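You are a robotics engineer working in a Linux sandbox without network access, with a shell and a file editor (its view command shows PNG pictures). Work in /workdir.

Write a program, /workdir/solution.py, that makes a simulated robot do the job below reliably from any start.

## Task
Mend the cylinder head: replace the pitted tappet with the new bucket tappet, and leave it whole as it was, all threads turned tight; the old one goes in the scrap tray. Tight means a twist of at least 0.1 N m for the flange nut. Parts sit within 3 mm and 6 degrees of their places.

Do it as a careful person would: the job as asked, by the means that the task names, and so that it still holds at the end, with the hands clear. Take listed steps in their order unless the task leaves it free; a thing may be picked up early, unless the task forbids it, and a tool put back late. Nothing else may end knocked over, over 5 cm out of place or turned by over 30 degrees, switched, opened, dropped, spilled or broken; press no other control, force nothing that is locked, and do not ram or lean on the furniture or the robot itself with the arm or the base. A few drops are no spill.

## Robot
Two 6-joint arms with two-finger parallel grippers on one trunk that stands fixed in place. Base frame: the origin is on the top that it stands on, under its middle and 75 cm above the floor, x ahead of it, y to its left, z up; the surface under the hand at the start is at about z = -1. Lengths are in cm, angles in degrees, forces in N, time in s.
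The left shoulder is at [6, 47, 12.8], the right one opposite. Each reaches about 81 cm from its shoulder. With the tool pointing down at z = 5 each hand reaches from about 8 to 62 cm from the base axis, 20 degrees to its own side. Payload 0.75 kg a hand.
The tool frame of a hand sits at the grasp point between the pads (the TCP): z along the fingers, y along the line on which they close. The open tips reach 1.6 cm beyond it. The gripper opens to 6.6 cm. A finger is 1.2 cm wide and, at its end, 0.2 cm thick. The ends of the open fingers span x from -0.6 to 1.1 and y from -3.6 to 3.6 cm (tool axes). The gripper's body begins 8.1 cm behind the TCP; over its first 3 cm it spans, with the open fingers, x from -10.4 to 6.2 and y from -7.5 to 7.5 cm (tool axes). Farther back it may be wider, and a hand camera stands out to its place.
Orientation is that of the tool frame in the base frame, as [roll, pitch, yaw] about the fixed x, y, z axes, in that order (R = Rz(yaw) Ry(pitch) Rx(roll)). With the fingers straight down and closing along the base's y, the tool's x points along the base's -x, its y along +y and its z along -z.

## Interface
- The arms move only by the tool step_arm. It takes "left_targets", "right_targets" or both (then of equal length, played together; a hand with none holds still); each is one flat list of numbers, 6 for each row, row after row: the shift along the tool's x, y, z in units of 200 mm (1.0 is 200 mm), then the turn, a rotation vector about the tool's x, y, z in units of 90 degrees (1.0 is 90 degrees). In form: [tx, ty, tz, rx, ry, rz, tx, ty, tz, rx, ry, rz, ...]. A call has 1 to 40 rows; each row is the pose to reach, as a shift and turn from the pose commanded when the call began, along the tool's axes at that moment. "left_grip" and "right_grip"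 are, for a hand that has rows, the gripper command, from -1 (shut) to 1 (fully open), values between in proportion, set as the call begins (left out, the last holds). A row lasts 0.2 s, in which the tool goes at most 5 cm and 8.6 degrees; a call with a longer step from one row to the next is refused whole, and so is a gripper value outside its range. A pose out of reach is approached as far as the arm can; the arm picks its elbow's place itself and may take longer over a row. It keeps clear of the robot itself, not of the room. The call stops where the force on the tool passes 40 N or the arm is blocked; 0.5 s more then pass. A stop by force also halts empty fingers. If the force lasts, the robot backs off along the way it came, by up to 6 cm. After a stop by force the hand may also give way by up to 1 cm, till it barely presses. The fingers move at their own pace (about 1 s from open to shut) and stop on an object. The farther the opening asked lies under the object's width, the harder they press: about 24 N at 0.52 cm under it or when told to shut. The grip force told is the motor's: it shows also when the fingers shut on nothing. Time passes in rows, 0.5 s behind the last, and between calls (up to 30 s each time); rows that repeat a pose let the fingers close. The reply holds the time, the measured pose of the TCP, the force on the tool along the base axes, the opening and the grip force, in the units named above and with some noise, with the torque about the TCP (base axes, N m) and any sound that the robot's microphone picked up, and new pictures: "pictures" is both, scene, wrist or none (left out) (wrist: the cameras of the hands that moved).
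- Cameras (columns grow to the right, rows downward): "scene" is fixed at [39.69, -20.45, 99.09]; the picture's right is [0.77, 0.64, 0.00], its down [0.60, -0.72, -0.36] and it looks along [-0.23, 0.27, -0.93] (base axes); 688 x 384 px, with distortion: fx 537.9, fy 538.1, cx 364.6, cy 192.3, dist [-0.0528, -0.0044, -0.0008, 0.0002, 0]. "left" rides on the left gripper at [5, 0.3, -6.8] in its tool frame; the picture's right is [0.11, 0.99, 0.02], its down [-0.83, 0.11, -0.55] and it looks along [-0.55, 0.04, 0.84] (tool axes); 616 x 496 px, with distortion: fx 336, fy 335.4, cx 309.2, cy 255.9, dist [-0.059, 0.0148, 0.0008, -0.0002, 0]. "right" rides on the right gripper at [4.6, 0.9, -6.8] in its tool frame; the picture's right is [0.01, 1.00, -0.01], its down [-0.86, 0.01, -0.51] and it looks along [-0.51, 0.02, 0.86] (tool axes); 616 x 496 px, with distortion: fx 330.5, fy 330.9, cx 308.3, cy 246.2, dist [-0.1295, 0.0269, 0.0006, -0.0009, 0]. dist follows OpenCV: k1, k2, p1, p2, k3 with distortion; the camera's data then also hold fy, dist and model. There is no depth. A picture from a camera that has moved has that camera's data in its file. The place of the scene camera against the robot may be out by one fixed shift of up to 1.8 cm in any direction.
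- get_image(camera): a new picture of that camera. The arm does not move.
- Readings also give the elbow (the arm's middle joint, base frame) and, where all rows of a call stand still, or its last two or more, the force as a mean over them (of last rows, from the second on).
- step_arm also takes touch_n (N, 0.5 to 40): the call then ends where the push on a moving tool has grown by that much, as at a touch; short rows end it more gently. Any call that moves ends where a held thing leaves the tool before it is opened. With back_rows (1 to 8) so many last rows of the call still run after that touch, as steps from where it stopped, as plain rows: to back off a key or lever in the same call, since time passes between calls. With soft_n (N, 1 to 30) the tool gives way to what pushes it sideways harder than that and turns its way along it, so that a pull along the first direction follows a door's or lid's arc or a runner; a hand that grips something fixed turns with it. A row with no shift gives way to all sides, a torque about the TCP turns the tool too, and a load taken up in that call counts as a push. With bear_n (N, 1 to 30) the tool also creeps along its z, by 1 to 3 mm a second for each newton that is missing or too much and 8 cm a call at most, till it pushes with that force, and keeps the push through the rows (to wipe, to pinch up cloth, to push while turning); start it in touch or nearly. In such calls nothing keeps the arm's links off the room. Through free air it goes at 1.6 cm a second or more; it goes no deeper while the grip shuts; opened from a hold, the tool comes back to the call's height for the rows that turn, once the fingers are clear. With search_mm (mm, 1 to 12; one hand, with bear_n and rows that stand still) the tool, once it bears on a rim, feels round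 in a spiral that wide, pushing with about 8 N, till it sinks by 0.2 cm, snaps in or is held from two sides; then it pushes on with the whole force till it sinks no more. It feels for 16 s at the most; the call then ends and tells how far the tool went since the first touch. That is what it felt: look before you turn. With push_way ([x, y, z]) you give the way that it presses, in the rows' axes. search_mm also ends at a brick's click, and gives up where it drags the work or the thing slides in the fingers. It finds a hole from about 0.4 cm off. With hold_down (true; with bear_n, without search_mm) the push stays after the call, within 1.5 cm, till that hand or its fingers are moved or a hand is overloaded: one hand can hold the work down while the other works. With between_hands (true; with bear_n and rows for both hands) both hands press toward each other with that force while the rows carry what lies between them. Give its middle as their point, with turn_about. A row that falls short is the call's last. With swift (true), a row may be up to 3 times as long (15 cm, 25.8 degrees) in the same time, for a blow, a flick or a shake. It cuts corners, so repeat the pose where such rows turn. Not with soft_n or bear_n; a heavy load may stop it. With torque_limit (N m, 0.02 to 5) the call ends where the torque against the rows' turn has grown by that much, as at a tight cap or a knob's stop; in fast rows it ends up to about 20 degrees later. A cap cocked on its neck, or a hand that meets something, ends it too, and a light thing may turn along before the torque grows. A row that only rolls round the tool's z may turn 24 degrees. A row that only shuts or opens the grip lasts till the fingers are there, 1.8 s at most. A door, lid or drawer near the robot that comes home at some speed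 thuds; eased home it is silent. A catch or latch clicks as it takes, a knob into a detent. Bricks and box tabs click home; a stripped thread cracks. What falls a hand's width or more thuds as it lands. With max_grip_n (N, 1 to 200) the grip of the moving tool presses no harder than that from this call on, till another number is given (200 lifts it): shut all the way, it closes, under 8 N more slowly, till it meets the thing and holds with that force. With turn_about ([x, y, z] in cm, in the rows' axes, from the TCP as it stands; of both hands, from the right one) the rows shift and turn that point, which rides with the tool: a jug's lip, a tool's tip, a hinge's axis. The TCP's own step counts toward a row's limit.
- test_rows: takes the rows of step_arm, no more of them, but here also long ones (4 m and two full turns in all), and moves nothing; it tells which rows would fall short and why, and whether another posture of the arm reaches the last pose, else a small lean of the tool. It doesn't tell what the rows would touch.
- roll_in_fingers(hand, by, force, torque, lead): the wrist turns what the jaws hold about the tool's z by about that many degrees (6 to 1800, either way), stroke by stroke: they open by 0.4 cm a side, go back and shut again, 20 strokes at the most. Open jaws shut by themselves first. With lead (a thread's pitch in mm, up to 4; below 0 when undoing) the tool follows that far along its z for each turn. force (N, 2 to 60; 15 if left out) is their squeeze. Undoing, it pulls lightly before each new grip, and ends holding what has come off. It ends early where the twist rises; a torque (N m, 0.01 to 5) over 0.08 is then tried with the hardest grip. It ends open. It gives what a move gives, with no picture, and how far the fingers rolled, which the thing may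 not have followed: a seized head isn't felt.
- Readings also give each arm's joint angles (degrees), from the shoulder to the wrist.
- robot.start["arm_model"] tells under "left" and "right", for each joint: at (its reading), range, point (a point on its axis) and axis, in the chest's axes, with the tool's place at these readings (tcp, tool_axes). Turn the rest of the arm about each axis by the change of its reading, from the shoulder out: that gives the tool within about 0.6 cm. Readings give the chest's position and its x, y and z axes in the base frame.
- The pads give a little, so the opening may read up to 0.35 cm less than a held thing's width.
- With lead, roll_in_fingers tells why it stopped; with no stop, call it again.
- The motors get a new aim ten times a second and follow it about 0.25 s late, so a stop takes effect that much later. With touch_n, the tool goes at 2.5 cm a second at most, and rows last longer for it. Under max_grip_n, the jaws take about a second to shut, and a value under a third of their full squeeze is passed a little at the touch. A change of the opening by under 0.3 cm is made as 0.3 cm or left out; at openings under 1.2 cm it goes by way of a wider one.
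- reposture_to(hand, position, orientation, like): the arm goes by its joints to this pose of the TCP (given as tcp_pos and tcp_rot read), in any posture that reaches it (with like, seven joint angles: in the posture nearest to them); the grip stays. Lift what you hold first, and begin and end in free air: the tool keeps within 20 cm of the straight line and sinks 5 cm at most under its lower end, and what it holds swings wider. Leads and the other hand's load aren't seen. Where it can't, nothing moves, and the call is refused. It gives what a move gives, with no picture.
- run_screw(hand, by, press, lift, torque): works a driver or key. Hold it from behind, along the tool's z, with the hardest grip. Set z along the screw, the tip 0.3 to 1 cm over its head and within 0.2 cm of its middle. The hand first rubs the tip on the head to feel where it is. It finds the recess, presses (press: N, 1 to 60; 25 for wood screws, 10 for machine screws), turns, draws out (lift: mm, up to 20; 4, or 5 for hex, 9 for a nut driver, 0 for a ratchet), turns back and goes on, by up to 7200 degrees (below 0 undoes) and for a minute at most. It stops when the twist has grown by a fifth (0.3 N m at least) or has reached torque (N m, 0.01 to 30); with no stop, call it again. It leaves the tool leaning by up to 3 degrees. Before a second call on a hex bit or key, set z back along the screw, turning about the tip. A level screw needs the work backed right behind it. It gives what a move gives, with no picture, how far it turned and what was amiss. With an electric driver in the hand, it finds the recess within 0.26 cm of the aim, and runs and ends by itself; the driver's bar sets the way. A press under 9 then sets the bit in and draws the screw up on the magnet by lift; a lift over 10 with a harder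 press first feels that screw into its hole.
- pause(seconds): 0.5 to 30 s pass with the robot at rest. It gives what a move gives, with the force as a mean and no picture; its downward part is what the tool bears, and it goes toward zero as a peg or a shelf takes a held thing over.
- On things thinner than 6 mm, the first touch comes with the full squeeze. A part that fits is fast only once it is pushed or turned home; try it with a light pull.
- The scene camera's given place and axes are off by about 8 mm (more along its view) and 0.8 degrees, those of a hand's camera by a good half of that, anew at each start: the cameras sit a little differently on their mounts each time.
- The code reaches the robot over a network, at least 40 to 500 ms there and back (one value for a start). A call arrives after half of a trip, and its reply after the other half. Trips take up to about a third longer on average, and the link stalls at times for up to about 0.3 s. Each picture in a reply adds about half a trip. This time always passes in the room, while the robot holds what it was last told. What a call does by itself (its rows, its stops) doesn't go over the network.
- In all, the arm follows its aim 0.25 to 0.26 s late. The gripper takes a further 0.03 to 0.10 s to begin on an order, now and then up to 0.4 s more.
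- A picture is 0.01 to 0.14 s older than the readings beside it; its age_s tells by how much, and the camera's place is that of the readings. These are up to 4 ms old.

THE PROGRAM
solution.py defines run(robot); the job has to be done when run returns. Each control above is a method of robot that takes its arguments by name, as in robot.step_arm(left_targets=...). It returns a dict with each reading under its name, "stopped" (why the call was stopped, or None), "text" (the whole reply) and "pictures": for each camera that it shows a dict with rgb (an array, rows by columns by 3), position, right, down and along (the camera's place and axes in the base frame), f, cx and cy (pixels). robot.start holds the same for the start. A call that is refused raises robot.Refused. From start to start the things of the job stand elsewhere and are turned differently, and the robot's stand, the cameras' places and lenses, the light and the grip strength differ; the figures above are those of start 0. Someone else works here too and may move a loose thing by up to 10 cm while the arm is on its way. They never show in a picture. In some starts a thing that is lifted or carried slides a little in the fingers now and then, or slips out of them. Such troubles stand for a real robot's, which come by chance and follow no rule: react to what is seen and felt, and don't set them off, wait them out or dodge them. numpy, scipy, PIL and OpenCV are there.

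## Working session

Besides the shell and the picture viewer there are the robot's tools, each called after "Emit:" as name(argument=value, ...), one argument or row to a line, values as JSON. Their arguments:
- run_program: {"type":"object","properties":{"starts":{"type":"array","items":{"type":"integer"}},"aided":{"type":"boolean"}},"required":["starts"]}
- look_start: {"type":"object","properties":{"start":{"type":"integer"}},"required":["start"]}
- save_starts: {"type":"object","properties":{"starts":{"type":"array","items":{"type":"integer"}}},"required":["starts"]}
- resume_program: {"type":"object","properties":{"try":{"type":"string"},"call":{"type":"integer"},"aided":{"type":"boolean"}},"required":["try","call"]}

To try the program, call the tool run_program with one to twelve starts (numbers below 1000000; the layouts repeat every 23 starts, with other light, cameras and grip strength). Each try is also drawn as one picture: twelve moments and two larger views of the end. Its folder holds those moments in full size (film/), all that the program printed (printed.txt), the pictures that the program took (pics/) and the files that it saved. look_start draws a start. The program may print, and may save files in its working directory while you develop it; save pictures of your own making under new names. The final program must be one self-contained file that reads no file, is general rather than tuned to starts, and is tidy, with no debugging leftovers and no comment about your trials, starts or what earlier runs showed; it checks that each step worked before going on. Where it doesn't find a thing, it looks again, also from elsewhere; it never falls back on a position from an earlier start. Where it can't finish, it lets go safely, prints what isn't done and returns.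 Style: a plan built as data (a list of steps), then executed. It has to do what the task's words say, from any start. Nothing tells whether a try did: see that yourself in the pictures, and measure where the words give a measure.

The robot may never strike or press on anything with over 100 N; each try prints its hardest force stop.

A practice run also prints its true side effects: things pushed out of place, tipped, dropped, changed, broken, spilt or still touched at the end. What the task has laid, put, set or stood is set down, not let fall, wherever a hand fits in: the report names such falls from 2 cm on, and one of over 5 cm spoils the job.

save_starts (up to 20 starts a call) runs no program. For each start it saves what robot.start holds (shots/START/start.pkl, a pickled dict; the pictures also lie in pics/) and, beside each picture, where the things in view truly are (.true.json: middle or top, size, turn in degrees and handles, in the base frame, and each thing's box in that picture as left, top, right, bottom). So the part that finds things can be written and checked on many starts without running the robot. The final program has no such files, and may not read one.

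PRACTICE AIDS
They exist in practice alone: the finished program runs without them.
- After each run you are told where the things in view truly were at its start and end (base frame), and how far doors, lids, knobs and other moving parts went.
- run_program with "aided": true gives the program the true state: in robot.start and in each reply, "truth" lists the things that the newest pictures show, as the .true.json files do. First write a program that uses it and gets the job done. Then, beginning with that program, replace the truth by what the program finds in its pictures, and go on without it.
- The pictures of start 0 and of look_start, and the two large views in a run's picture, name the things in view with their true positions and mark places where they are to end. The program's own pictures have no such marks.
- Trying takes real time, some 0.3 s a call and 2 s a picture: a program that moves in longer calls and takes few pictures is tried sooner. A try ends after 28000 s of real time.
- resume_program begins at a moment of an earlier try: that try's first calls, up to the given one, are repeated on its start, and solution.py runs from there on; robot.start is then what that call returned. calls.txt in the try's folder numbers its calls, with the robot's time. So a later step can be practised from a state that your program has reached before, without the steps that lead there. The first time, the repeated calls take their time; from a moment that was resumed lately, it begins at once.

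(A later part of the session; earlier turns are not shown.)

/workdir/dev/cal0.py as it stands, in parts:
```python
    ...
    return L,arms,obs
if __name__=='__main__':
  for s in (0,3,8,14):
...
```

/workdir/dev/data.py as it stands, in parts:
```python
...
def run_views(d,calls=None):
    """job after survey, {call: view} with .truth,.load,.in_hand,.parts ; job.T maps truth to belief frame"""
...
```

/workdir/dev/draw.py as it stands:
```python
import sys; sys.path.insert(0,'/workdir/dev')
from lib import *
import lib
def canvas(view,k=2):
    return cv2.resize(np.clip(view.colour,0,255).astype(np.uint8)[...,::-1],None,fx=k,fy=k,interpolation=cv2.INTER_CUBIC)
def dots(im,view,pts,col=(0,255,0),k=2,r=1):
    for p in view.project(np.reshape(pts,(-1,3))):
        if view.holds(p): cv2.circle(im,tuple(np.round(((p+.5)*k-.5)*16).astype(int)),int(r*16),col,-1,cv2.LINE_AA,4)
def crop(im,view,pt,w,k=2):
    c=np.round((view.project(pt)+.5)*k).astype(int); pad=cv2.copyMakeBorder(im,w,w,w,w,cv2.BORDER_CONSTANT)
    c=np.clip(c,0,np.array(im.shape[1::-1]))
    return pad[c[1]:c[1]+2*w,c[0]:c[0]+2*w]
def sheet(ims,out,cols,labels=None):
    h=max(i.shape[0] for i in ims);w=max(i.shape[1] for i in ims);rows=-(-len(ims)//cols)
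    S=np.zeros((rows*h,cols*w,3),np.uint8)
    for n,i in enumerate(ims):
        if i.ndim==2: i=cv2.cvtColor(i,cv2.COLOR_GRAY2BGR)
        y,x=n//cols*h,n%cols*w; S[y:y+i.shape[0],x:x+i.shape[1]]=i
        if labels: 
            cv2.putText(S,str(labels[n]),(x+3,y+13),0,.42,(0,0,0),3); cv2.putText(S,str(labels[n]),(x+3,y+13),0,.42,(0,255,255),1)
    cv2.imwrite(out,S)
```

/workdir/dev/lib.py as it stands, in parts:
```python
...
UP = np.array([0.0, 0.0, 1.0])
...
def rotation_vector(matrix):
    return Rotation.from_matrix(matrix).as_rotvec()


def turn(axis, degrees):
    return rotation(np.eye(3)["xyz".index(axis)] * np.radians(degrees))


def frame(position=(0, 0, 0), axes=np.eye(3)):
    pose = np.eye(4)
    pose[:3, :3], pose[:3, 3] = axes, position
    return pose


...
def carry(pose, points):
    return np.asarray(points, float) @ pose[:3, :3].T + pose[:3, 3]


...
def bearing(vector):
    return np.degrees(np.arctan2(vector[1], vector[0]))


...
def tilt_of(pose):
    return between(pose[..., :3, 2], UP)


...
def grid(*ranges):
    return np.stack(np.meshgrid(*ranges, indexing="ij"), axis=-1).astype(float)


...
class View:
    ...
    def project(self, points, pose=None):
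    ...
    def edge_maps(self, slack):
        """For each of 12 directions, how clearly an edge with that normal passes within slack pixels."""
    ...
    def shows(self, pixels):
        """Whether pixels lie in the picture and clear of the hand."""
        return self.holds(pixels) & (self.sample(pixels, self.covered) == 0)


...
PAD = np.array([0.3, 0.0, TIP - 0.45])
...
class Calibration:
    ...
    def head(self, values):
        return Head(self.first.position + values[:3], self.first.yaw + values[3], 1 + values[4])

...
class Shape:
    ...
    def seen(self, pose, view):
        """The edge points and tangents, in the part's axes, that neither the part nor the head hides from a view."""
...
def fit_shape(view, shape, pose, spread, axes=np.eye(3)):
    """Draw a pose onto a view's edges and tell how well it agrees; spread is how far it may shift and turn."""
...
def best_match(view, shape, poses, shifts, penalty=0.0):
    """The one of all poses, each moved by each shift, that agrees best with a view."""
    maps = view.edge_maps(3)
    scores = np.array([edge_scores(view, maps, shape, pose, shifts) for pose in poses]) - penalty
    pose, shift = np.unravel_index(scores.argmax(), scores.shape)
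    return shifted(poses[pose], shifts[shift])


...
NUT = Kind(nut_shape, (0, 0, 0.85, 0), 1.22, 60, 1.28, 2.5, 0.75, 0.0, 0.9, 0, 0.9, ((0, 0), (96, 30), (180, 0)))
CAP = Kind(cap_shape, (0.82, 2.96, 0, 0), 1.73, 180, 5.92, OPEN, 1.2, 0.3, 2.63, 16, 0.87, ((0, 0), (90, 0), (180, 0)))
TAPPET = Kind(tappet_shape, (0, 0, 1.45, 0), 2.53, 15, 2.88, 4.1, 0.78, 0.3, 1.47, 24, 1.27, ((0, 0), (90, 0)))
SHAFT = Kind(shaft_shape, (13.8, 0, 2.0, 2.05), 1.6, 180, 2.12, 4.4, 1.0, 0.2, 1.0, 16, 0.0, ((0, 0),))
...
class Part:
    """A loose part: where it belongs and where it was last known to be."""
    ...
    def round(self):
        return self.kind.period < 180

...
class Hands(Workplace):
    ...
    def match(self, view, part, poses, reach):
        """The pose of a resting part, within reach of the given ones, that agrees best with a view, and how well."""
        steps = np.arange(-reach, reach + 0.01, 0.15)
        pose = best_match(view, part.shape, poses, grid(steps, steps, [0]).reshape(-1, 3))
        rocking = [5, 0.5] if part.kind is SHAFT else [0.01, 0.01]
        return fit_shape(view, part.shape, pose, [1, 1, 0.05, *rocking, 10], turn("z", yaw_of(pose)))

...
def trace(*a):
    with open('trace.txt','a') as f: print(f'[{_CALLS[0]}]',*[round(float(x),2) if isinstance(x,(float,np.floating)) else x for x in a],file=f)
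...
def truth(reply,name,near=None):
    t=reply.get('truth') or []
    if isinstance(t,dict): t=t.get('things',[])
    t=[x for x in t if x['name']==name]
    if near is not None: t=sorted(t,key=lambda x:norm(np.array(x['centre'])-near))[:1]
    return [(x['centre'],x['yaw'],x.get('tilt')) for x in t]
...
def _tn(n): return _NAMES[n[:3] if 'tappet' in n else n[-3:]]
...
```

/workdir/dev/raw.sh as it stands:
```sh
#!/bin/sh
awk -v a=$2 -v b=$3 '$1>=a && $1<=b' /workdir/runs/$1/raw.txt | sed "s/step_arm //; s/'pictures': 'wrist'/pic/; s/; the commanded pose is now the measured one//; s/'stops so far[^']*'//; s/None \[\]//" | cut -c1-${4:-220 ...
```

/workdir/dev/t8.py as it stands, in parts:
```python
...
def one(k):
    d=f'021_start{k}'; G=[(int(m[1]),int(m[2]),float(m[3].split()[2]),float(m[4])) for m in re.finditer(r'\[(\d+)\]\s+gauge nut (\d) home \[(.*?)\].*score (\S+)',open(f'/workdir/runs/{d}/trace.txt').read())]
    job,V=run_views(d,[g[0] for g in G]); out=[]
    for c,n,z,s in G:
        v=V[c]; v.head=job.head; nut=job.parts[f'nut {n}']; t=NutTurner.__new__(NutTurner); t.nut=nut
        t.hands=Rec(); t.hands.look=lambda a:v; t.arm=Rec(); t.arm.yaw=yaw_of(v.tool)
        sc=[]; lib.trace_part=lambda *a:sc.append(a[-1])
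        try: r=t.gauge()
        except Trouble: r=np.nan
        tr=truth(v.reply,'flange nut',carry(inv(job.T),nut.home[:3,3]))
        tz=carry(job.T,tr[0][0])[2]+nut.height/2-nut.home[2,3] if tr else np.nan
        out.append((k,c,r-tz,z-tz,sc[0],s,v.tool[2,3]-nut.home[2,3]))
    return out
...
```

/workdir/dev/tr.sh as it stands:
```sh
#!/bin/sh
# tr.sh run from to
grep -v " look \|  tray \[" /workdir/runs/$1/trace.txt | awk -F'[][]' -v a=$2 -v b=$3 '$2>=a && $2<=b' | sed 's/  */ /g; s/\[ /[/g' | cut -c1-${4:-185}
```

```bash
cd /workdir; sh dev/tr.sh 025_start32 366 425 170; sh dev/raw.sh 025_start32 375 377 300
```

```text
[374] hold camshaft at [43.83 -38.46 1.82] tilt 7.4 ERR [0.06 0.27 -0.07] 0 ttilt 8 score 0.65 slid [0.04 -0. -0. ] [-1.1 0.04 -0.21]
[375] route right [14.38 -4.28 17.75] 95.84 cost 0.15 top 18.25 36
[376] SHORT [-2.08 1.96 -0.34] stopped in row 37 (right hand): the force on the tool passed its limit at 40 N (the readings are from after the stop); the commanded pose i
[377] TROUBLE the right hand does not get where it should
[377] STEP put the camshaft back
[377] route right [14.38 -4.28 17.75] 95.84 cost 0.06 top 26.75 13
[378] hold camshaft home [0.47 -0.12 5.58] tilt 13.9 ERR [-0.06 0.07 -0.01] 0 ttilt 16 score 0.54 slid [0.42 0.01 0.08] [-2.17 13.73 0.41]
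[380] hold camshaft home [-0.17 0.07 2.25] tilt 2.8 ERR [-0.02 0.07 0.03] 0 ttilt 7 score 0.6 slid [-0.02 0. 0.01] [-2.97 0.08 0.65]
[385] hover camshaft [0.03 0.05 0.05] 0.24
[386] press [0.01 -0.07 -0.36] [-0.7 3.3 2.1] None
[387] press [-0.04 0.07 0.01] [1.1 5.8 9.6] None
[388] hold camshaft home [-0.07 -0.03 0.01] tilt 2.9 ERR [-0.02 0.06 -0.01] 0 ttilt 4 score 0.63 slid [0.02 -0. -0. ] [-3.04 0.86 0.59]
[391] seated camshaft home [-0.19 -0.03 0.01] tilt 4.5 ERR [-0.04 0.07 -0.01] 0 ttilt 4 score 0.65
[391] STEP put the first bearing cap back
[391] fetch first bearing cap right cost 0.45 yaw -83.68 lean 16.0
[391] route right [40.1 -31.36 6.11] -83.68 cost 0.13 top 27.11 53
[393] sight first bearing cap at [40.04 -30.89 0.87] tilt 0.0 ERR [0.2 -0.17 -0.1 ] 0 ttilt 0 score 0.76 moved [-0.02 0.06 -0.03]
[394] sight first bearing cap at [40.03 -30.89 0.85] tilt 0.0 ERR [0.2 -0.18 -0.08] 0 ttilt 0 score 0.76 moved [-0. 0. -0.02]
[399] hold first bearing cap at [39.88 -31.01 0.83] tilt 10.4 ERR [0.08 -0.25 -0.09] 0 ttilt 0 score 0.82 slid [0.04 -0.01 0.05] [-0.39 -10.42 0.19]
[400] route right [14.04 -0.84 17.53] -83.63 cost 0.14 top 17.53 26
[401] hold first bearing cap home [0.57 -0.09 3.69] tilt 1.8 ERR [-0.24 -0.04 0.02] 0 ttilt 13 score 0.78 slid [-0.07 -0. 0.09] [-0.19 -0.36 -0.2 ]
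[401] TROUBLE the first bearing cap has turned in the fingers
[401] STEP put the first bearing cap back
[401] free_place first bearing cap [40. -35. 1.63] -83.22 tilt 0.0 room 3.98 cost 0.21
[401] route right [40.08 -35.52 7.96] -82.99 cost 0.17 top 18.96 28
[402] hold first bearing cap at [39.67 -34.4 6.48] tilt 1.1 ERR [0.04 -0.25 0.07] 0 ttilt 15 score 0.76 slid [-0.01 0.01 0.01] [0.28 -0.69 0.2 ]
[404] press [0.01 0.01 0.08] [5.3 -1.2 12.7] None
[407] sight first bearing cap at [39.95 -34.66 0.89] tilt 0.0 ERR [0.26 -0.26 -0.05] 0 ttilt 0 score 0.91 moved [-0.07 0.32 0.03]
[407] fetch first bearing cap right cost 0.45 yaw -83.1 lean 16.0
[408] sight first bearing cap at [39.93 -34.69 0.89] tilt 0.0 ERR [0.22 -0.28 -0.11] 0 ttilt 0 score 0.77 moved [-0.02 -0.03 -0. ]
[409] sight first bearing cap at [39.95 -34.7 0.86] tilt 0.0 ERR [0.21 -0.27 -0.09] 0 ttilt 0 score 0.76 moved [0.01 -0.01 -0.02]
[413] hold first bearing cap at [39.91 -34.84 0.83] tilt 11.6 ERR [0.05 -0.23 -0.09] 0 ttilt 0 score 0.81 slid [0.02 -0. 0.06] [-0.35 -11.55 0.11]
[414] route right [14.02 -0.71 17.63] -83.71 cost 0.12 top 17.63 26
[415] hold first bearing cap home [0.19 0.14 3.21] tilt 2.8 ERR [-0.24 -0.04 -0. ] 0 ttilt 12 score 0.73 slid [-0.04 -0.01 0.05] [-0.47 -0.67 -0.33]
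[415] TROUBLE the first bearing cap has turned in the fingers
[415] STEP put the first bearing cap back
[415] free_place first bearing cap [40. -35. 1.63] -83.83 tilt 0.0 room 3.97 cost 0.21
[415] route right [40.06 -35.41 8.01] -83.67 cost 0.19 top 19.01 29
[416] hold first bearing cap at [39.73 -34.72 5.94] tilt 1.6 ERR [0.05 -0.2 0.01] 1 ttilt 14 score 0.75 slid [-0.02 0.01 0.02] [0.28 0.14 0.11]
[418] press [0.04 0.08 0.12] [-3.5 -1.1 14.1] None
[421] sight first bearing cap at [39.98 -34.56 0.91] tilt 0.0 ERR [0.27 -0.23 -0.07] 0 ttilt 0 score 0.91 moved [-0.06 0.36 0.01]
[421] fetch first bearing cap right cost 0.45 yaw -83.65 lean 16.0
[422] sight first bearing cap at [39.98 -34.58 0.9 ] tilt 0.0 ERR [0.22 -0.23 -0.12] 0 ttilt 0 score 0.78 moved [0. -0.03 -0.02]
[423] sight first bearing cap at [39.98 -34.54 0.86] tilt 0.0 ERR [0.25 -0.22 -0.08] 0 ttilt 0 score 0.75 moved [0. 0.04 -0.03]
375 right {} 908.1 [42.91, -39.55, 2.84] [175.7, 0.3, -141.4] [-1.1, -1.0, -15.3] [0.1, -0.28, -0.02] 2.04 30.9 
376 right {pic} 917.4 [16.93, -5.27, 17.81] [-173.4, -2.3, -85.8] [0.8, 5.1, 4.5] [-0.24, -0.03, 0.02] 2.05 30.9 stopped in row 37 (right hand): the force on the tool passed its limit at 40 N (the readings are from after the stop) [, 'stopped in row 37 (right hand): the force on the tool passed its 
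377 right {} 918.8 [16.68, -6.09, 18.58] [-173.8, -3.2, -86.1] [2.8, 9.0, -11.0] [0.18, -0.18, 0.01] 2.04 31.3 
```

```bash
cd /workdir; for k in 1 2 3 4 5 6 9 10; do echo "L$k old: $(grep free_place runs/021_start$k/trace.txt | sed 's/.*\[ *\([-0-9.]*\) *\([-0-9.]*\) .*\] .*/\1,\2/' | tr '\n' ' ')"; echo "L$k new: $(grep free_place runs/025_start$((k+23))/trace.txt | sed 's/.*\[ *\([-0-9.]*\) *\([-0-9.]*\) .*\] .*/\1,\2/' | head -9| tr '\n' ' ')"; done
```

```text
L1 old: 22.,-29. 26.,-33. 32.,-35. 26.,-39. 40.,-37. 34.,-43. 46.,-45. 46.,-45. 46.,-45. 46.,-45. 46.,-45. 46.,-45. 46.,-45. 
L1 new: 22.,-29. 26.,-33. 32.,-35. 26.,-39. 40.,-37. 34.,-43. 46.,-45. 
L2 old: 28.,15. 18.,19. 30.,-19. 8.,-23. 4.,15. 32.,-37. 40.,-43. 40.,-43. 
L2 new: 14.,19. 28.,15. 6.,-19. 32.,-17. 22.,19. 8.,-23. 36.,-37. 
L3 old: 2.,-27. 26.,-35. 32.,-37. 26.,-41. 40.,-39. 28.,-47. 38.,-51. 
L3 new: 2.,-27. 26.,-35. -2.,-23. 32.,-37. 28.,-43. 40.,-39. 38.,-49. 
L4 old: 8.,-25. 28.,-41. 32.,-45. 38.,-45. 30.,-51. 44.,-49. 38.,-59. 
L4 new: 8.,-25. 4.,-21. 28.,-41. 32.,-45. 40.,-47. 30.,-51. 42.,-55. 6.,-11. 
L5 old: 4.,17. 20.,19. 4.,-21. 28.,-31. 16.,25. 30.,-37. 38.,-41. 
L5 new: 4.,17. 20.,19. 4.,-21. 26.,-29. 16.,23. 30.,-35. 40.,-39. 
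L6 old: 32.,-13. 30.,-23. 34.,-19. 4.,-15. 26.,-29. 36.,-27. 38.,-35. 
L6 new: 32.,-13. 4.,-15. 30.,-23. 26.,-27. 36.,-27. 28.,-33. 36.,-37. 36.,-37. 
L9 old: 34.,-29. 4.,-23. 28.,-21. 30.,-35. 42.,-31. 28.,-41. 44.,-39. 44.,-39. 
L9 new: 28.,-21. 4.,-23. 32.,-27. 32.,-33. 40.,-31. 28.,-39. 42.,-39. 40.,-35. 40.,-35. 
L10 old: 6.,-27. 28.,-43. 26.,-35. 34.,-45. 30.,-51. 40.,-49. 40.,-57. 
L10 new: 4.,-25. 28.,-43. 26.,-37. 34.,-45. 30.,-51. 40.,-49. 40.,-57. 40.,-57. 
```

```bash
cd /workdir; grep -h "take_out\|fetch" runs/025_start32/trace.txt | sed 's/  */ /g' | cut -c1-100 | head -12; echo; grep -h "take_out\|fetch" runs/021_start9/trace.txt | sed 's/  */ /g' | cut -c1-100 | head -12; sh dev/tr.sh 025_start32 250 275 150; cat dev/slides.py; cat dev/show.py
```

```text
[282] take_out first bearing cap right cost 0.0 yaw 96.06 lean 0.0
[296] take_out second bearing cap right cost 0.0 yaw 96.06 lean 0.0
[309] take_out camshaft right cost 0.0 yaw 96.06 lean 0.0
[327] take_out pitted tappet right cost 0.1 yaw 96.06 lean 10.0
[339] fetch new tappet right cost 0.17 yaw 131.91 lean 16.0
[359] fetch camshaft right cost 0.0 yaw 36.87 lean 0.0
[391] fetch first bearing cap right cost 0.45 yaw -83.68 lean 16.0
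[407] fetch first bearing cap right cost 0.45 yaw -83.1 lean 16.0
[421] fetch first bearing cap right cost 0.45 yaw -83.65 lean 16.0
[434] fetch first bearing cap right cost 0.45 yaw -83.53 lean 16.0
[447] fetch first bearing cap right cost 0.45 yaw -83.67 lean 16.0
[459] fetch first bearing cap right cost 0.45 yaw -75.6 lean 16.0

[226] take_out first bearing cap right cost 0.0 yaw 95.8 lean 0.0
[236] take_out second bearing cap right cost 0.0 yaw 95.8 lean 0.0
[246] take_out camshaft right cost 0.0 yaw 95.8 lean 0.0
[258] take_out pitted tappet right cost 0.1 yaw 95.8 lean 10.0
[269] fetch new tappet right cost 0.16 yaw -143.79 lean 16.0
[286] fetch camshaft right cost 0.0 yaw 35.49 lean 0.0
[304] fetch first bearing cap right cost 0.0 yaw 95.8 lean 0.0
[321] fetch second bearing cap right cost 0.0 yaw 95.44 lean 0.0
[343] fetch nut 1 right cost 0.0 yaw 64.48 lean 0.0
[426] fetch nut 2 right cost 0.01 yaw 83.08 lean 0.0
[509] fetch nut 3 right cost 0.0 yaw -49.35 lean 0.0
[580] fetch nut 4 right cost 0.0 yaw 69.78 lean 0.0
[250] stroke False [-0.03 0.07 0.04] rise 0.42 turned 120.65 open 1.15 T -0.08 
[252] stroke False [-0.03 0.1 0.02] rise 0.46 turned 119.86 open 1.16 T 0.04 
[254] stroke False [-0.01 0.16 0.06] rise 0.5 turned 119.56 open 1.16 T -0.08 
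[256] stroke False [-0.02 0.08 0.03] rise 0.54 turned 120.36 open 1.15 T -0.01 
[258] stroke False [-0.03 0.1 0.05] rise 0.58 turned 120.27 open 1.15 T -0.04 
[260] stroke False [-0.03 0.12 0.03] rise 0.63 turned 119.47 open 1.16 T -0.02 
[262] stroke False [-0.04 0.06 0.03] rise 0.67 turned 120.27 open 1.15 T 0.02 
[263] lift test 0.45 0.16 0.67 -19.1
[266] stroke False [-0.05 0.03 0.16] rise 0.71 turned 119.06 open 1.15 T 0.0 
[267] lift test 0.45 0.11 0.71 -19.1
[272] stroke False [-0.02 0.1 0.22] rise 0.75 turned 119.8 open 1.16 T -0.01 
[273] lift test 0.45 0.34 0.75 -7.6
[274] lift test 0.9 0.82 0.75 -8.1
[275] lift test 1.35 1.25 0.75 -7.6
import re,sys,glob,numpy as np
for d in sorted(glob.glob(f'/workdir/runs/{sys.argv[1]}_start*'),key=lambda s:int(s.split('start')[1])):
    out=[];sh=[]
    for l in open(d+'/trace.txt'):
        m=re.match(r'\[(\d+)\]\s+hold (.*?) (home|at) .*?(?:ttilt (\d+))? score (\S+) slid \[(.*?)\] \[(.*?)\]',l)
        if not m: continue
        s=np.array(m[6].split(),float); r=np.array(m[7].split(),float)
        if m[2]=='camshaft': sh.append(f'{m[1]}:{r[0]:.0f},{r[1]:.0f}')
        elif np.abs(s).max()>.15 or np.abs(r).max()>4.5: out.append(f'{m[1]} {m[2][:3]+m[2][-4:]} x{s[0]:.2f} z{s[2]:.2f} p{r[1]:.0f} tt{m[4]} s{m[5]}')
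    print(d.split('_')[-1],'shaft',' '.join(sh[:11])); 
    if out: print('    ',' | '.join(out))
# show.py run calls... : pictures with believed held part drawn
from data import *
d=sys.argv[1]; calls=[int(c) for c in sys.argv[2:]]; ims=[]; lab=[]
try: job,V=run_views(d,[pic_of(d,c)[1] for c in calls])
except Exception as e: print(e); V={}
for c in calls:
    f,c=pic_of(d,c)
    if c in V:
        v=V[c]; im=canvas(v,1)
        for n,(p,s) in v.parts.items():
            if s in(HELD,LOOSE):
                kind=NUT if 'nut' in n else CAP if 'cap' in n else SHAFT if 'shaft' in n else TAPPET; sh=kind.form(job.head.size)
                dots(im,v,carry(p,sh.seen(p,v)[0]),(0,255,0) if s==HELD else (255,0,255),1,0.8)
    else: im=cv2.imread(f)
    ims.append(cv2.resize(im,None,fx=.75,fy=.75,interpolation=cv2.INTER_AREA) if len(calls)>4 else im); lab.append(c)
sheet(ims,'/workdir/view/a.png',2 if len(calls)<=4 else 3,lab)
```

```bash
cd /workdir; sh dev/tr.sh 025_start32 282 309 150; cd dev; python3 show.py 025_start32 394 399 401 402
```

```text
[282] sight fourth nut at [32.04 -32.94 0.4 ] tilt 0.0 ERR [-0.03 0.21 0.13] 0 ttilt 0 score 0.76 moved [0. -0.06 0.01]
[282] STEP take the first bearing cap off and lay it aside
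[282] take_out first bearing cap right cost 0.0 yaw 96.06 lean 0.0
[282] route right [13.94 -0. 16.97] 96.06 cost 0.08 top 18.58 26
[289] hold first bearing cap home [-0.01 0.02 0. ] tilt 0.7 ERR [-0. -0.02 0.01] 0 ttilt 0 score 0.56 slid [-0.01 -0.01 -0. ] [0.13 -0.67 -0.41]
[290] hold first bearing cap home [0.02 -0.05 3.08] tilt 0.6 ERR [-0.06 0.03 0.03] 0 ttilt 1 score 0.72 slid [0.02 0.02 0.01] [0.66 0.36 0.63]
[290] free_place first bearing cap [40. -31. 1.63] -84.41 tilt 0.0 room 3.7 cost 0.19
[290] route right [39.99 -30.74 8.04] 95.79 cost 0.11 top 19.04 31
[291] hold first bearing cap at [39.87 -30.92 6.23] tilt 1.3 ERR [-0.14 0.25 -0.1 ] 0 ttilt 2 score 0.78 slid [0. -0. -0.] [-0.16 0.32 -0.03]
[293] press [0.08 0.03 0.06] [0.7 -1.5 14.5] None
[296] sight first bearing cap at [40.06 -30.95 0.9 ] tilt 0.0 ERR [-0.1 0.16 -0.18] 0 ttilt 0 score 0.78 moved [-0.03 0.02 0.06]
[296] STEP take the second bearing cap off and lay it aside
[296] take_out second bearing cap right cost 0.0 yaw 96.06 lean 0.0
[296] route right [14.83 -8.36 16.97] 96.06 cost 0.1 top 18.69 24
[302] hold second bearing cap home [-0.01 0.03 0.01] tilt 0.5 ERR [-0.04 -0. 0. ] 0 ttilt 0 score 0.63 slid [-0.01 0. -0.01] [0.71 -0.16 0.39]
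[303] hold second bearing cap home [0.12 0.13 3.81] tilt 0.4 ERR [-0.03 0.09 0.01] 0 ttilt 0 score 0.74 slid [0.01 -0.01 0.01] [-0.71 0.04 -0.42]
[303] free_place second bearing cap [28. -39. 1.63] -83.7 tilt 0.0 room 4.22 cost 0.18
[303] route right [27.96 -38.68 8.16] 96.27 cost 0.07 top 19.16 24
[304] hold second bearing cap at [27.83 -38.68 6.81] tilt 1.5 ERR [-0.21 0.29 0.02] 0 ttilt 1 score 0.8 slid [-0. -0. -0.] [0.18 -0.25 0.17]
[306] press [0.11 0.06 -0.16] [0.3 4.1 24.8] None
[309] sight second bearing cap at [28.09 -38.98 0.71] tilt 0.0 ERR [-0.21 0.22 0.01] 1 ttilt 0 score 0.81 moved [-0.02 -0.04 0.09]
[309] STEP take the camshaft off and lay it aside
[309] take_out camshaft right cost 0.0 yaw 96.06 lean 0.0
[309] route right [14.39 -4.28 16.97] 96.06 cost 0.07 top 16.97 26
```

View /workdir/view/a.png

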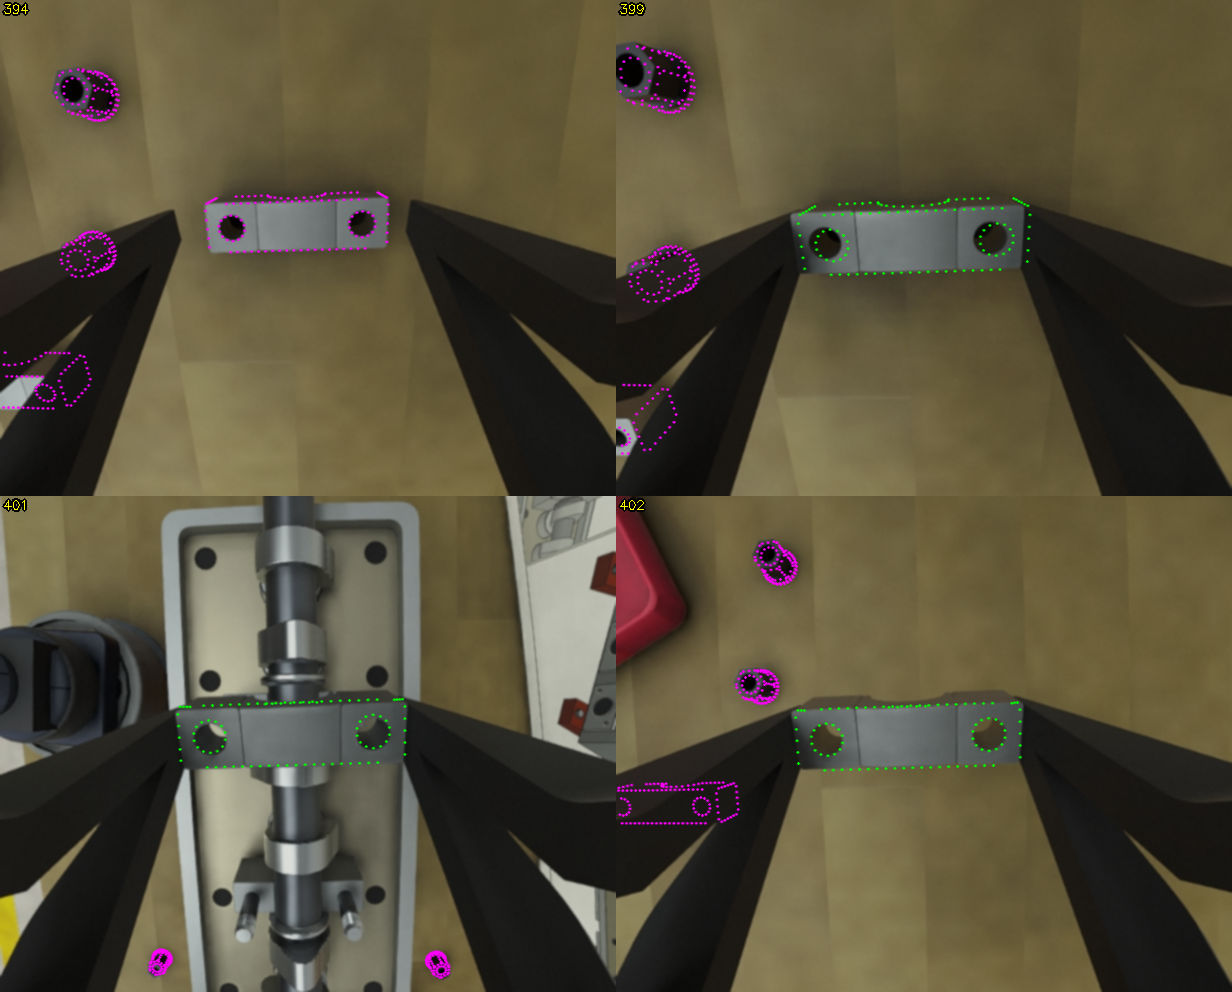

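```bash
cd /workdir/dev; cat > t11.py <<'EOF'
from data import *
job,V=run_views('025_start32',[399,401])
for c,v in V.items():
    print(c,v.load,[t for t in v.truth if 'cap' in t['name'] or t['name']=='camshaft'])
EOF
python3 t11.py; cat ed.py; for r in 021 022 024 025; do grep -h " hold " ../runs/${r}_start*/trace.txt | grep -c ERR; done; python3 slides.py 025 | grep -v shaft | cut -c1-420
```

```text
399 first bearing cap [{'name': 'camshaft', 'centre': [15.0, -2.7, 11.4], 'size': [27.9, 4.0, 4.1], 'yaw': -84.0, 'tilt': 4, 'foot_top_z': [9.2, 13.6]}, {'name': 'cam bearing cap', 'centre': [40.8, -31.0, 0.5], 'size': [1.6, 5.8, 1.7], 'yaw': -84.0, 'tilt': 0, 'foot_top_z': [-0.3, 1.4]}, {'name': 'cam bearing cap', 'centre': [29.0, -39.1, 0.5], 'size': [1.6, 5.8, 1.7], 'yaw': -84.0, 'tilt': 0, 'foot_top_z': [-0.3, 1.4]}]
401 first bearing cap [{'name': 'camshaft', 'centre': [15.0, -2.7, 11.4], 'size': [27.9, 4.0, 4.1], 'yaw': -84.0, 'tilt': 4, 'foot_top_z': [9.2, 13.6]}, {'name': 'cam bearing cap', 'centre': [14.7, -0.6, 16.0], 'size': [1.6, 5.8, 1.7], 'yaw': -83.0, 'tilt': 13, 'foot_top_z': [14.9, 17.0]}, {'name': 'cam bearing cap', 'centre': [29.0, -39.1, 0.5], 'size': [1.6, 5.8, 1.7], 'yaw': -84.0, 'tilt': 0, 'foot_top_z': [-0.3, 1.4]}]
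def sub(f,a,b):
    s=open('/workdir/src/'+f).read(); assert s.count(a)==1,(f,a,s.count(a)); open('/workdir/src/'+f,'w').write(s.replace(a,b))
def cut(f,a,b,new):
    s=open('/workdir/src/'+f).read(); i=s.index(a); j=s.index(b,i) if b else len(s); open('/workdir/src/'+f,'w').write(s[:i]+new+s[j:])
443
541
173
479
     378 newppet x0.12 z-0.21 p-6 tt4 s0.77
     320 newppet x0.44 z-0.68 p-8 tt9 s0.57 | 335 newppet x-0.08 z0.16 p-3 tt0 s0.66 | 349 newppet x0.06 z0.32 p-5 tt0 s0.62
     78 fir nut x-0.06 z-0.18 p1 tt0 s0.51 | 343 fir cap x0.02 z0.38 p1 tt3 s0.67
     357 newppet x0.09 z-0.17 p-4 tt3 s0.81
     302 newppet x-0.11 z0.23 p2 tt0 s0.74 | 310 newppet x0.09 z-0.09 p-20 tt0 s0.73
     93 fir nut x0.01 z-0.27 p2 tt0 s0.46 | 348 newppet x-0.08 z0.17 p-6 tt0 s0.64 | 356 newppet x-0.04 z-0.23 p-4 tt1 s0.76 | 399 fir cap x0.04 z0.05 p-10 tt0 s0.82 | 413 fir cap x0.02 z0.06 p-12 tt0 s0.81 | 426 fir cap x0.01 z0.09 p-12 tt0 s0.81 | 439 fir cap x-0.00 z0.04 p-11 tt0 s0.8 | 454 fir cap x-0.04 z0.04 p-11 tt0 s0.81 | 465 fir cap x-0.03 z0.05 p-10 tt0 s0.82 | 468 fir cap x-0.14 z0.13 p16 tt18 s0.73 | 482
     244 fir cap x0.01 z0.23 p-0 tt1 s0.81
```

```bash
cd /workdir
cd dev; cat > holdset.py <<'EOF'
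# collects hold checks: candidates and features -> /tmp/hold_RUN.pkl
from data import *
import re
def kind_of(n): return NUT if 'nut' in n else CAP if 'cap' in n else SHAFT if 'shaft' in n else TAPPET
def events(d):
    calls=[int(m[1]) for l in open(f'/workdir/runs/{d}/trace.txt') if (m:=re.match(r'\[(\d+)\]\s+hold .*ERR',l))]
    if not calls: return None,[]
    job,V=run_views(d,calls); first={}
    for c,side,pose,tool,op,eye,load,ih,parts in pickle.load(open(f'/workdir/runs/{d}/views.pkl','rb')):
        if load and c in V and c not in first: first[c]=(load,ih)
    out=[]
    for c,(load,ih) in first.items():
        v=V[c]; v.covered=np.zeros_like(v.covered); v.head=job.head
        part=Part(load,kind_of(load),job.head.size,None); out.append((c,v,part,ih))
    return job,out
def error(job,v,part,pose):
    c=carry(pose,np.array([-1.585,0,.17])*part.size if part.kind is SHAFT else -part.height/2*UP)
    t=lib.truth(v.reply,lib._tn(part.name),carry(inv(job.T),c))[0]
    return v.tool[:3,:3].T@(c-carry(job.T,t[0])), float(tilt_of(pose)-t[2])
def drawn(view,maps,shape,pose,half=0.15,thick=3):
    points,tangents=shape.seen(pose,view)
    a,b=(view.project(carry(pose,points+s*half*tangents)) for s in(-1,1))
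    ok=view.shows(a)&view.shows(b); a,b=a[ok],b[ok]
    direction=np.round((bearing((b-a).T)+90)/15).astype(int)%12
    img=np.full(view.grey.shape,255,np.uint8)
    for k in np.argsort(norm(b-a,axis=1)):
        cv2.line(img,np.round(a[k]*8).astype(int),np.round(b[k]*8).astype(int),int(direction[k]),thick,shift=3)
    r,c=np.nonzero(img<255); return maps[img[r,c],r,c]
if __name__=='__main__':
  for d in sys.argv[1:]:
    job,E=events(d); rows=[]
    for c,view,part,ih in E:
        last,axes=view.tool@ih,view.tool[:3,:3]; pad=view.tool@frame(PAD)
        slides=grid(np.arange(-0.9,0.91,0.15),[0],np.arange(-0.6,1.21,0.15)).reshape(-1,3)
        M={s:view.edge_maps(s) for s in(0,1,3)}; view.edge_maps=M.get
        C=[fit_shape(view,part.shape,last,[0.1,0.05,0.05,1,1.5,1],axes)]
        for tilts in np.array_split(np.arange(-30,31,2 if part.kind is SHAFT else 6),3):
            slid=best_match(view,part.shape,[pad@frame(axes=turn("y",t))@inv(pad)@last for t in tilts],slides@axes.T,0.002*np.abs(tilts)[:,None]+0.08*norm(slides,axis=1))
            C.append(fit_shape(view,part.shape,slid,[0.2,0.05,0.1,1,3,1],axes))
        R=[]
        for p,s in C:
            e,dt=error(job,view,part,p); F={(m,t):(lambda x:(len(x),x.sum(),np.minimum(x,.6).sum()))(drawn(view,M[m],part.shape,p,thick=t)) for m,t in((1,1),(1,2),(0,2),(0,3))}
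            R.append(dict(score=s,e=e,dt=dt,F=F,shift=axes.T@(p-last)[:3,3],rot=np.degrees(axes.T@rotation_vector(p[:3,:3]@last[:3,:3].T))))
        rows.append((d,c,part.name,error(job,view,part,last),R)); del view.edge_maps
    pickle.dump(rows,open(f'/tmp/hold_{d}.pkl','wb'))
EOF
export OMP_NUM_THREADS=1; (ls -d ../runs/02[1245]_start* | xargs -n1 basename | xargs -P2 -n1 python3 holdset.py > /tmp/holdset.log 2>&1 &); cd ..; sh dev/tr.sh 025_start30 490 520 150; sh dev/raw.sh 025_start30 502 506 250
```

```text
[490] hold second nut at [5.99 -20.93 0.37] tilt 0.8 ERR [-0.19 -0.11 0.24] 0 ttilt 0 score 0.68 slid [-0.05 -0.01 0.02] [0.56 0.57 -0.56]
[491] route right [12.26 -5.99 17.47] 67.43 cost 0.04 top 17.47 13
[492] hold second nut home [-0.03 -0.03 1.89] tilt 1.0 ERR [-0. -0. 0.05] 0 ttilt 1 score 0.65 slid [-0.01 0. 0.01] [-0.31 0.48 0.24]
[493] hold second nut home [0.11 -0.06 1.58] tilt 0.6 ERR [-0.04 0. -0.03] 0 ttilt 1 score 0.64 slid [-0. -0. 0.] [0.11 0.22 0.06]
[495] hover second nut [-0.04 -0.04 0.01] 0.27
[496] press [-0.05 -0.16 -0.18] [0.6 9.9 7.2] None
[497] hold second nut home [0. -0.01 0.84] tilt 0.9 ERR [0.08 -0.01 0.01] 1 ttilt 0 score 0.6 slid [-0.14 0. 0.02] [0.08 0.52 0.39]
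[499] hover second nut [0.02 0.07 0.07] 0.74
[500] press [0.02 0.04 -0.17] [1.4 4.3 13.2] None
[502] lift test 0.45 0.01 0.7 -11.3
[503] lift test 0.9 0.19 0.7 -8.8
[504] TROUBLE the second nut slipped out of the fingers
[504] STEP screw the second nut on
[505] SHORT [0.12 -0.11 1.86] None
[505] TROUBLE the right hand does not get where it should
[505] STEP screw the second nut on
[505] route right [13.72 -6.88 21.07] 0.0 cost 0.1 top 30.2 27
[506] seated second nut home [-0.01 0.01 0.43] tilt 1.2 ERR [-0.05 0.03 0.21] 9 ttilt 0 score 0.62
[507] gauge second nut home [0. -0.01 0.61] tilt 0.1 ERR [-0.02 0.04 0.04] 0 ttilt 0 score 0.75
[509] route right [12.23 -6.07 17.69] -52.57 cost 0.08 top 28.63 35
[510] gauge second nut home [0. 0. 0.6] tilt 0.0 ERR [0.04 -0. 0.05] 0 ttilt 0 score 0.71
[514] stroke True [0.03 0.16 -0.07] rise 0.62 turned 59.52 open 1.15 T -0.05 
[517] stroke False [0.02 0.03 0.14] rise 0.66 turned 118.5 open 1.12 T -0.04 
[518] lift test 0.45 0.43 0.66 -3.8
[519] lift test 0.9 0.73 0.66 -4.9
[520] lift test 1.35 1.08 0.66 -4.4
502 right {} 1254.7 [12.08, -5.28, 15.62] [176.3, -0.6, 127.8] [-1.2, -11.6, -11.3] [0.36, 0.06, 0.07] 1.12 23.7 
503 right {} 1256.8 [12.12, -5.31, 15.8] [176.5, -0.5, 128.1] [1.9, 6.6, -8.8] [0.16, 0.01, 0.0] 1.12 23.9 
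504 right {} 1259.1 [11.93, -5.39, 16.82] [176.2, -0.6, 128.3] [-0.9, -5.0, -2.9] [0.29, 0.06, -0.04] 0.0 16.4 stopped in row 6 (right hand): the held thing left the tool ['stopped in row 6 (right hand): the held thing left the tool; the commanded po
505 right {'right_grip': 1.0, pic} 1262.3 [12.12, -6.95, 18.88] [179.5, -17.7, 119.4] [3.0, 13.3, 3.4] [-0.31, -0.02, 0.08] 6.61 0.1 
506 right {'right_grip': 1.0, pic} 1270.2 [13.69, -6.2, 19.77] [-179.8, -18.3, 178.9] [5.3, 15.0, 3.9] [-0.21, 0.17, 0.05] 6.61 0.1 
```

```bash
cd /workdir/dev; cat > ends.py <<'EOF'
# final true state of the parts per run vs start
import sys,glob,pickle,numpy as np
for r in sys.argv[1:]:
  for d in sorted(glob.glob(f'/workdir/runs/{r}_start*'),key=lambda s:int(s.split('start')[1])):
    L=pickle.load(open(d+'/log.pkl','rb')); S=[t for l in L for t in l[3].get('truth') or [] if t['name']=='camshaft']
    if S: print(d.split('/')[-1],'shaft tilt',S[0]['tilt'],S[-1]['tilt'],np.round(np.subtract(S[-1]['centre'],S[0]['centre']),1),end=' | ')
  print()
EOF
python3 ends.py 021 022 025 | sed 's/02._start//g; s/shaft tilt //g'
```

```text
0 0 125 [ 34.2 -18.  -84.2] | 1 0 19 [0.  0.2 4.3] | 2 0 2 [0.  0.1 0. ] | 3 0 1 [0.1 0.1 0. ] | 4 0 3 [-0.1  0.   0. ] | 5 0 2 [0.  0.1 0. ] | 6 0 1 [0. 0. 0.] | 7 0 0 [0. 0. 0.] | 8 0 4 [0.1 0.1 0. ] | 9 0 1 [0.  0.1 0. ] | 10 0 4 [0.  0.1 0. ] | 11 0 0 [0.  0.1 0. ] | 
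1 0 0 [0. 0. 0.] | 12 0 5 [0.  0.1 0. ] | 13 0 1 [0. 0. 0.] | 14 0 1 [0. 0. 0.] | 15 0 0 [0.  0.1 0. ] | 16 0 2 [0. 0. 0.] | 17 0 7 [  9.5 -54.1  -9.9] | 18 0 0 [0.  0.1 0. ] | 19 0 1 [0.  0.1 0. ] | 20 0 1 [0.  0.1 0. ] | 21 0 1 [0.  0.1 0. ] | 22 0 1 [0.1 0.1 0. ] | 
23 0 0 [0. 0. 0.] | 24 0 4 [0.  0.1 0. ] | 25 0 0 [0.  0.1 0. ] | 26 0 0 [0.1 0.1 0. ] | 27 0 5 [ 0.2 -3.2  0. ] | 28 0 5 [0.  0.1 0. ] | 29 0 2 [ 20.7 -30.4  -9.7] | 30 0 5 [0.  0.1 0. ] | 31 0 0 [0.  0.1 0. ] | 32 0 4 [0.  0.2 0. ] | 33 0 2 [0.  0.1 0. ] | 34 0 1 [0. 0. 0.] | 
```

```bash
cd /workdir/dev; cat > lifts2.py <<'EOF'
import sys,glob,re,collections
out=collections.defaultdict(list)
for r in sys.argv[1:]:
  for d in sorted(glob.glob(f'/workdir/runs/{r}_start*')):
    seq=[]; L=[l for l in open(d+'/trace.txt') if ' look ' not in l]
    for i,l in enumerate(L):
        if 'STEP' in l: step='undo' if 'take' in l else 'start'
        m=re.match(r'\[(\d+)\]\s+lift test (\S+) (\S+) (\S+) (\S+)',l)
        if m:
            seq.append((round(float(m[2])-float(m[3]),2),round(float(m[5]))))
            nxt=L[i+1]
            if 'lift test' not in nxt or 'test 0.45' in nxt:
                res='OFF' if 'TROUBLE' in nxt else 'free' if float(m[3])>1 else 'stuck'
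                out[step,res].append(seq); seq=[]
for k,v in out.items():
    print(k,len(v))
    if k[1]=='OFF': print('  ',v)
    if k[1]=='free':
        for j in (0,1): print('   lag',j,sorted([s[j] for s in v])[-14:]); print('   push',j,sorted([s[j] for s in v],key=lambda x:x[1])[:8])
    if k[1]=='stuck': print('   len',collections.Counter(map(len,v))); print('   ',[s for s in v if len(s)>1][:40])
EOF
python3 lifts2.py 024 025
```

```text
('start', 'stuck') 59
   len Counter({1: 37, 2: 22})
    [[(0.11, -20), (0.39, -20)], [(0.44, -10), (0.51, -20)], [(0.44, -11), (0.85, -24)], [(0.46, -10), (0.89, -22)], [(0.45, -10), (0.73, -20)], [(0.45, -9), (0.73, -21)], [(0.45, -9), (0.64, -20)], [(0.45, -11), (0.89, -18)], [(0.45, -11), (0.89, -18)], [(0.45, -8), (0.91, -22)], [(0.45, -11), (0.88, -24)], [(0.44, -12), (0.75, -20)], [(0.45, -12), (0.9, -15)], [(0.45, -10), (0.89, -16)], [(0.45, -11), (0.89, -18)], [(0.45, -11), (0.81, -22)], [(0.44, -11), (0.77, -25)], [(0.44, -9), (0.78, -19)], [(0.45, -8), (0.69, -17)], [(0.45, -10), (0.89, -20)], [(0.46, -8), (0.92, -18)], [(0.49, -9), (0.79, -24)]]
('start', 'OFF') 4
   [[(0.44, -11), (-0.1, 0)], [(0.23, -19), (-0.1, 0)], [(0.19, -17), (0.1, -4)], [(0.44, -11), (0.71, -9)]]
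('start', 'free') 13
   lag 0 [(-0.14, -8), (-0.08, -8), (-0.04, -8), (-0.01, -8), (0.02, -7), (0.02, -4), (0.03, -8), (0.04, -8), (0.06, -8), (0.14, -8), (0.2, -7), (0.2, -7), (0.36, -5)]
   push 0 [(-0.08, -8), (0.14, -8), (-0.14, -8), (-0.04, -8), (0.06, -8), (-0.01, -8), (0.03, -8), (0.04, -8)]
   lag 1 [(-0.32, -7), (-0.22, -8), (-0.05, -8), (-0.02, -8), (0.01, -6), (0.03, -8), (0.05, -9), (0.09, -8), (0.11, -3), (0.12, -5), (0.17, -5), (0.24, -6), (0.38, -8)]
   push 1 [(0.05, -9), (0.38, -8), (-0.22, -8), (0.09, -8), (0.03, -8), (-0.05, -8), (-0.02, -8), (-0.32, -7)]
('undo', 'stuck') 108
   len Counter({1: 97, 2: 10, 3: 1})
    [[(0.45, -8), (0.89, -11), (1.09, -26)], [(0.45, -12), (0.89, -18)], [(0.44, -6), (0.78, -13)], [(0.44, -10), (0.89, -14)], [(0.45, -12), (0.79, -23)], [(0.44, -8), (0.57, -18)], [(0.45, -8), (0.75, -23)], [(0.45, -12), (0.66, -21)], [(0.1, -21), (0.32, -19)], [(0.45, -11), (0.48, -22)], [(0.44, -11), (0.76, -17)]]
('undo', 'free') 48
   lag 0 [(0.19, -6), (0.2, -6), (0.21, -6), (0.22, -7), (0.22, -7), (0.26, -6), (0.27, -9), (0.27, -8), (0.27, -6), (0.28, -6), (0.33, -8), (0.36, -7), (0.4, -4), (0.45, -6)]
   push 0 [(0.17, -9), (0.27, -9), (0.19, -9), (0.27, -8), (0.09, -8), (0.09, -8), (0.11, -8), (-0.08, -8)]
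   lag 1 [(0.17, -7), (0.18, -8), (0.18, -7), (0.2, -8), (0.2, -8), (0.21, -6), (0.24, -9), (0.24, -8), (0.24, -6), (0.25, -7), (0.32, -8), (0.32, -7), (0.35, -7), (0.5, -9)]
   push 1 [(0.5, -9), (0.24, -9), (0.2, -8), (0.2, -8), (0.06, -8), (0.18, -8), (0.1, -8), (-0.19, -8)]
('undo', 'OFF') 2
   [[(0.08, -17), (-0.1, 2)], [(0.24, -17), (-0.12, 1)]]
```

```bash
sleep 420; cat /tmp/holdset.log | tail -5; ls /tmp/hold_*.pkl | wc -l; pgrep -f holdset | wc -l
```

```text
                        ~~~~~~~^^^^^^^^^^^
  File "/workdir/dev/lib.py", line 2081, in _tn
    def _tn(n): return _NAMES[n[:3] if 'tappet' in n else n[-3:]]
                       ~~~~~~^^^^^^^^^^^^^^^^^^^^^^^^^^^^^^^^^^^^
KeyError: 't 1'
30
0
```

```bash
cd /workdir/dev; cat > holdeval.py <<'EOF'
import glob,pickle,numpy as np,collections
rows=[r for f in sorted(glob.glob('/tmp/hold_*.pkl')) for r in pickle.load(open(f,'rb'))]
kind=lambda n:'nut' if 'nut' in n else 'cap' if 'cap' in n else 'shaft' if 'shaft' in n else 'tappet'
def old(R,k): return np.argmax([r['score']-0.06*(i>0) for i,r in enumerate(R)])
def never(R,k): return 0
def best(R,k): return np.argmin([abs(r['dt']) for r in R])
def ev(key,base,margin,j=1):
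    def f(R,k):
        E=np.array([r['F'][key][j]-base*r['F'][key][0] for r in R]); return np.argmax(E*np.r_[1+margin,1,1,1])
    return f
def both(key,base,margin,m2):
    def f(R,k):
        E=np.array([r['F'][key][1]-base*r['F'][key][0] for r in R]); S=np.array([r['score'] for r in R])
        ok=(E>E[0]*(1+margin))&(S>S[0]+m2); return np.argmax(E*ok) if ok.any() else 0
    return f
rules={'old':old,'never':never,'best':best}
for key in((1,1),(1,2),(0,2),(0,3)):
    for base in(0.,0.15,0.3):
        for m in(0.05,0.12): rules[f'{key}{base},{m}']=ev(key,base,m)
rules['both']=both((1,2),.15,.08,.03)
if __name__=='__main__':
  print(len(rows))
  for n,f in rules.items():
    bad=collections.Counter(); sw=collections.Counter()
    for d,c,name,prior,R in rows:
        i=f(R,kind(name)); bad[kind(name)]+=abs(R[i]['dt'])>3.5; sw[kind(name)]+=i>0
    print(n.ljust(18),{k:(int(bad[k]),int(sw[k])) for k in('nut','cap','tappet','shaft')})
EOF
python3 holdeval.py
```

```text
1193
old                {'nut': (8, 5), 'cap': (57, 28), 'tappet': (16, 12), 'shaft': (4, 15)}
never              {'nut': (8, 0), 'cap': (37, 0), 'tappet': (12, 0), 'shaft': (12, 0)}
best               {'nut': (4, 295), 'cap': (7, 177), 'tappet': (8, 85), 'shaft': (1, 82)}
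(1, 1)0.0,0.05     {'nut': (12, 18), 'cap': (18, 50), 'tappet': (24, 23), 'shaft': (4, 18)}
(1, 1)0.0,0.12     {'nut': (11, 10), 'cap': (21, 38), 'tappet': (21, 16), 'shaft': (4, 15)}
(1, 1)0.15,0.05    {'nut': (10, 20), 'cap': (18, 50), 'tappet': (24, 20), 'shaft': (4, 18)}
(1, 1)0.15,0.12    {'nut': (10, 8), 'cap': (20, 40), 'tappet': (21, 17), 'shaft': (4, 16)}
(1, 1)0.3,0.05     {'nut': (8, 41), 'cap': (20, 56), 'tappet': (23, 21), 'shaft': (4, 18)}
(1, 1)0.3,0.12     {'nut': (9, 7), 'cap': (18, 41), 'tappet': (22, 18), 'shaft': (4, 17)}
(1, 2)0.0,0.05     {'nut': (11, 10), 'cap': (18, 49), 'tappet': (27, 27), 'shaft': (4, 17)}
(1, 2)0.0,0.12     {'nut': (10, 8), 'cap': (16, 40), 'tappet': (22, 16), 'shaft': (4, 14)}
(1, 2)0.15,0.05    {'nut': (8, 15), 'cap': (17, 48), 'tappet': (27, 26), 'shaft': (4, 18)}
(1, 2)0.15,0.12    {'nut': (9, 8), 'cap': (14, 39), 'tappet': (21, 16), 'shaft': (4, 16)}
(1, 2)0.3,0.05     {'nut': (7, 28), 'cap': (17, 49), 'tappet': (24, 22), 'shaft': (4, 18)}
(1, 2)0.3,0.12     {'nut': (9, 9), 'cap': (12, 38), 'tappet': (24, 19), 'shaft': (4, 17)}
(0, 2)0.0,0.05     {'nut': (9, 14), 'cap': (15, 47), 'tappet': (22, 21), 'shaft': (4, 18)}
(0, 2)0.0,0.12     {'nut': (10, 9), 'cap': (13, 36), 'tappet': (15, 10), 'shaft': (4, 15)}
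(0, 2)0.15,0.05    {'nut': (6, 53), 'cap': (14, 46), 'tappet': (20, 18), 'shaft': (4, 18)}
(0, 2)0.15,0.12    {'nut': (7, 9), 'cap': (11, 35), 'tappet': (18, 14), 'shaft': (4, 17)}
(0, 2)0.3,0.05     {'nut': (4, 209), 'cap': (15, 67), 'tappet': (22, 23), 'shaft': (4, 19)}
(0, 2)0.3,0.12     {'nut': (4, 140), 'cap': (11, 43), 'tappet': (20, 17), 'shaft': (4, 18)}
(0, 3)0.0,0.05     {'nut': (12, 11), 'cap': (14, 41), 'tappet': (22, 21), 'shaft': (4, 17)}
(0, 3)0.0,0.12     {'nut': (10, 8), 'cap': (11, 35), 'tappet': (16, 11), 'shaft': (4, 14)}
(0, 3)0.15,0.05    {'nut': (10, 35), 'cap': (13, 43), 'tappet': (22, 21), 'shaft': (4, 18)}
(0, 3)0.15,0.12    {'nut': (10, 11), 'cap': (12, 36), 'tappet': (19, 16), 'shaft': (4, 17)}
(0, 3)0.3,0.05     {'nut': (8, 404), 'cap': (29, 141), 'tappet': (26, 44), 'shaft': (4, 22)}
(0, 3)0.3,0.12     {'nut': (8, 411), 'cap': (20, 134), 'tappet': (24, 35), 'shaft': (4, 19)}
both               {'nut': (8, 5), 'cap': (35, 14), 'tappet': (19, 13), 'shaft': (4, 17)}
```

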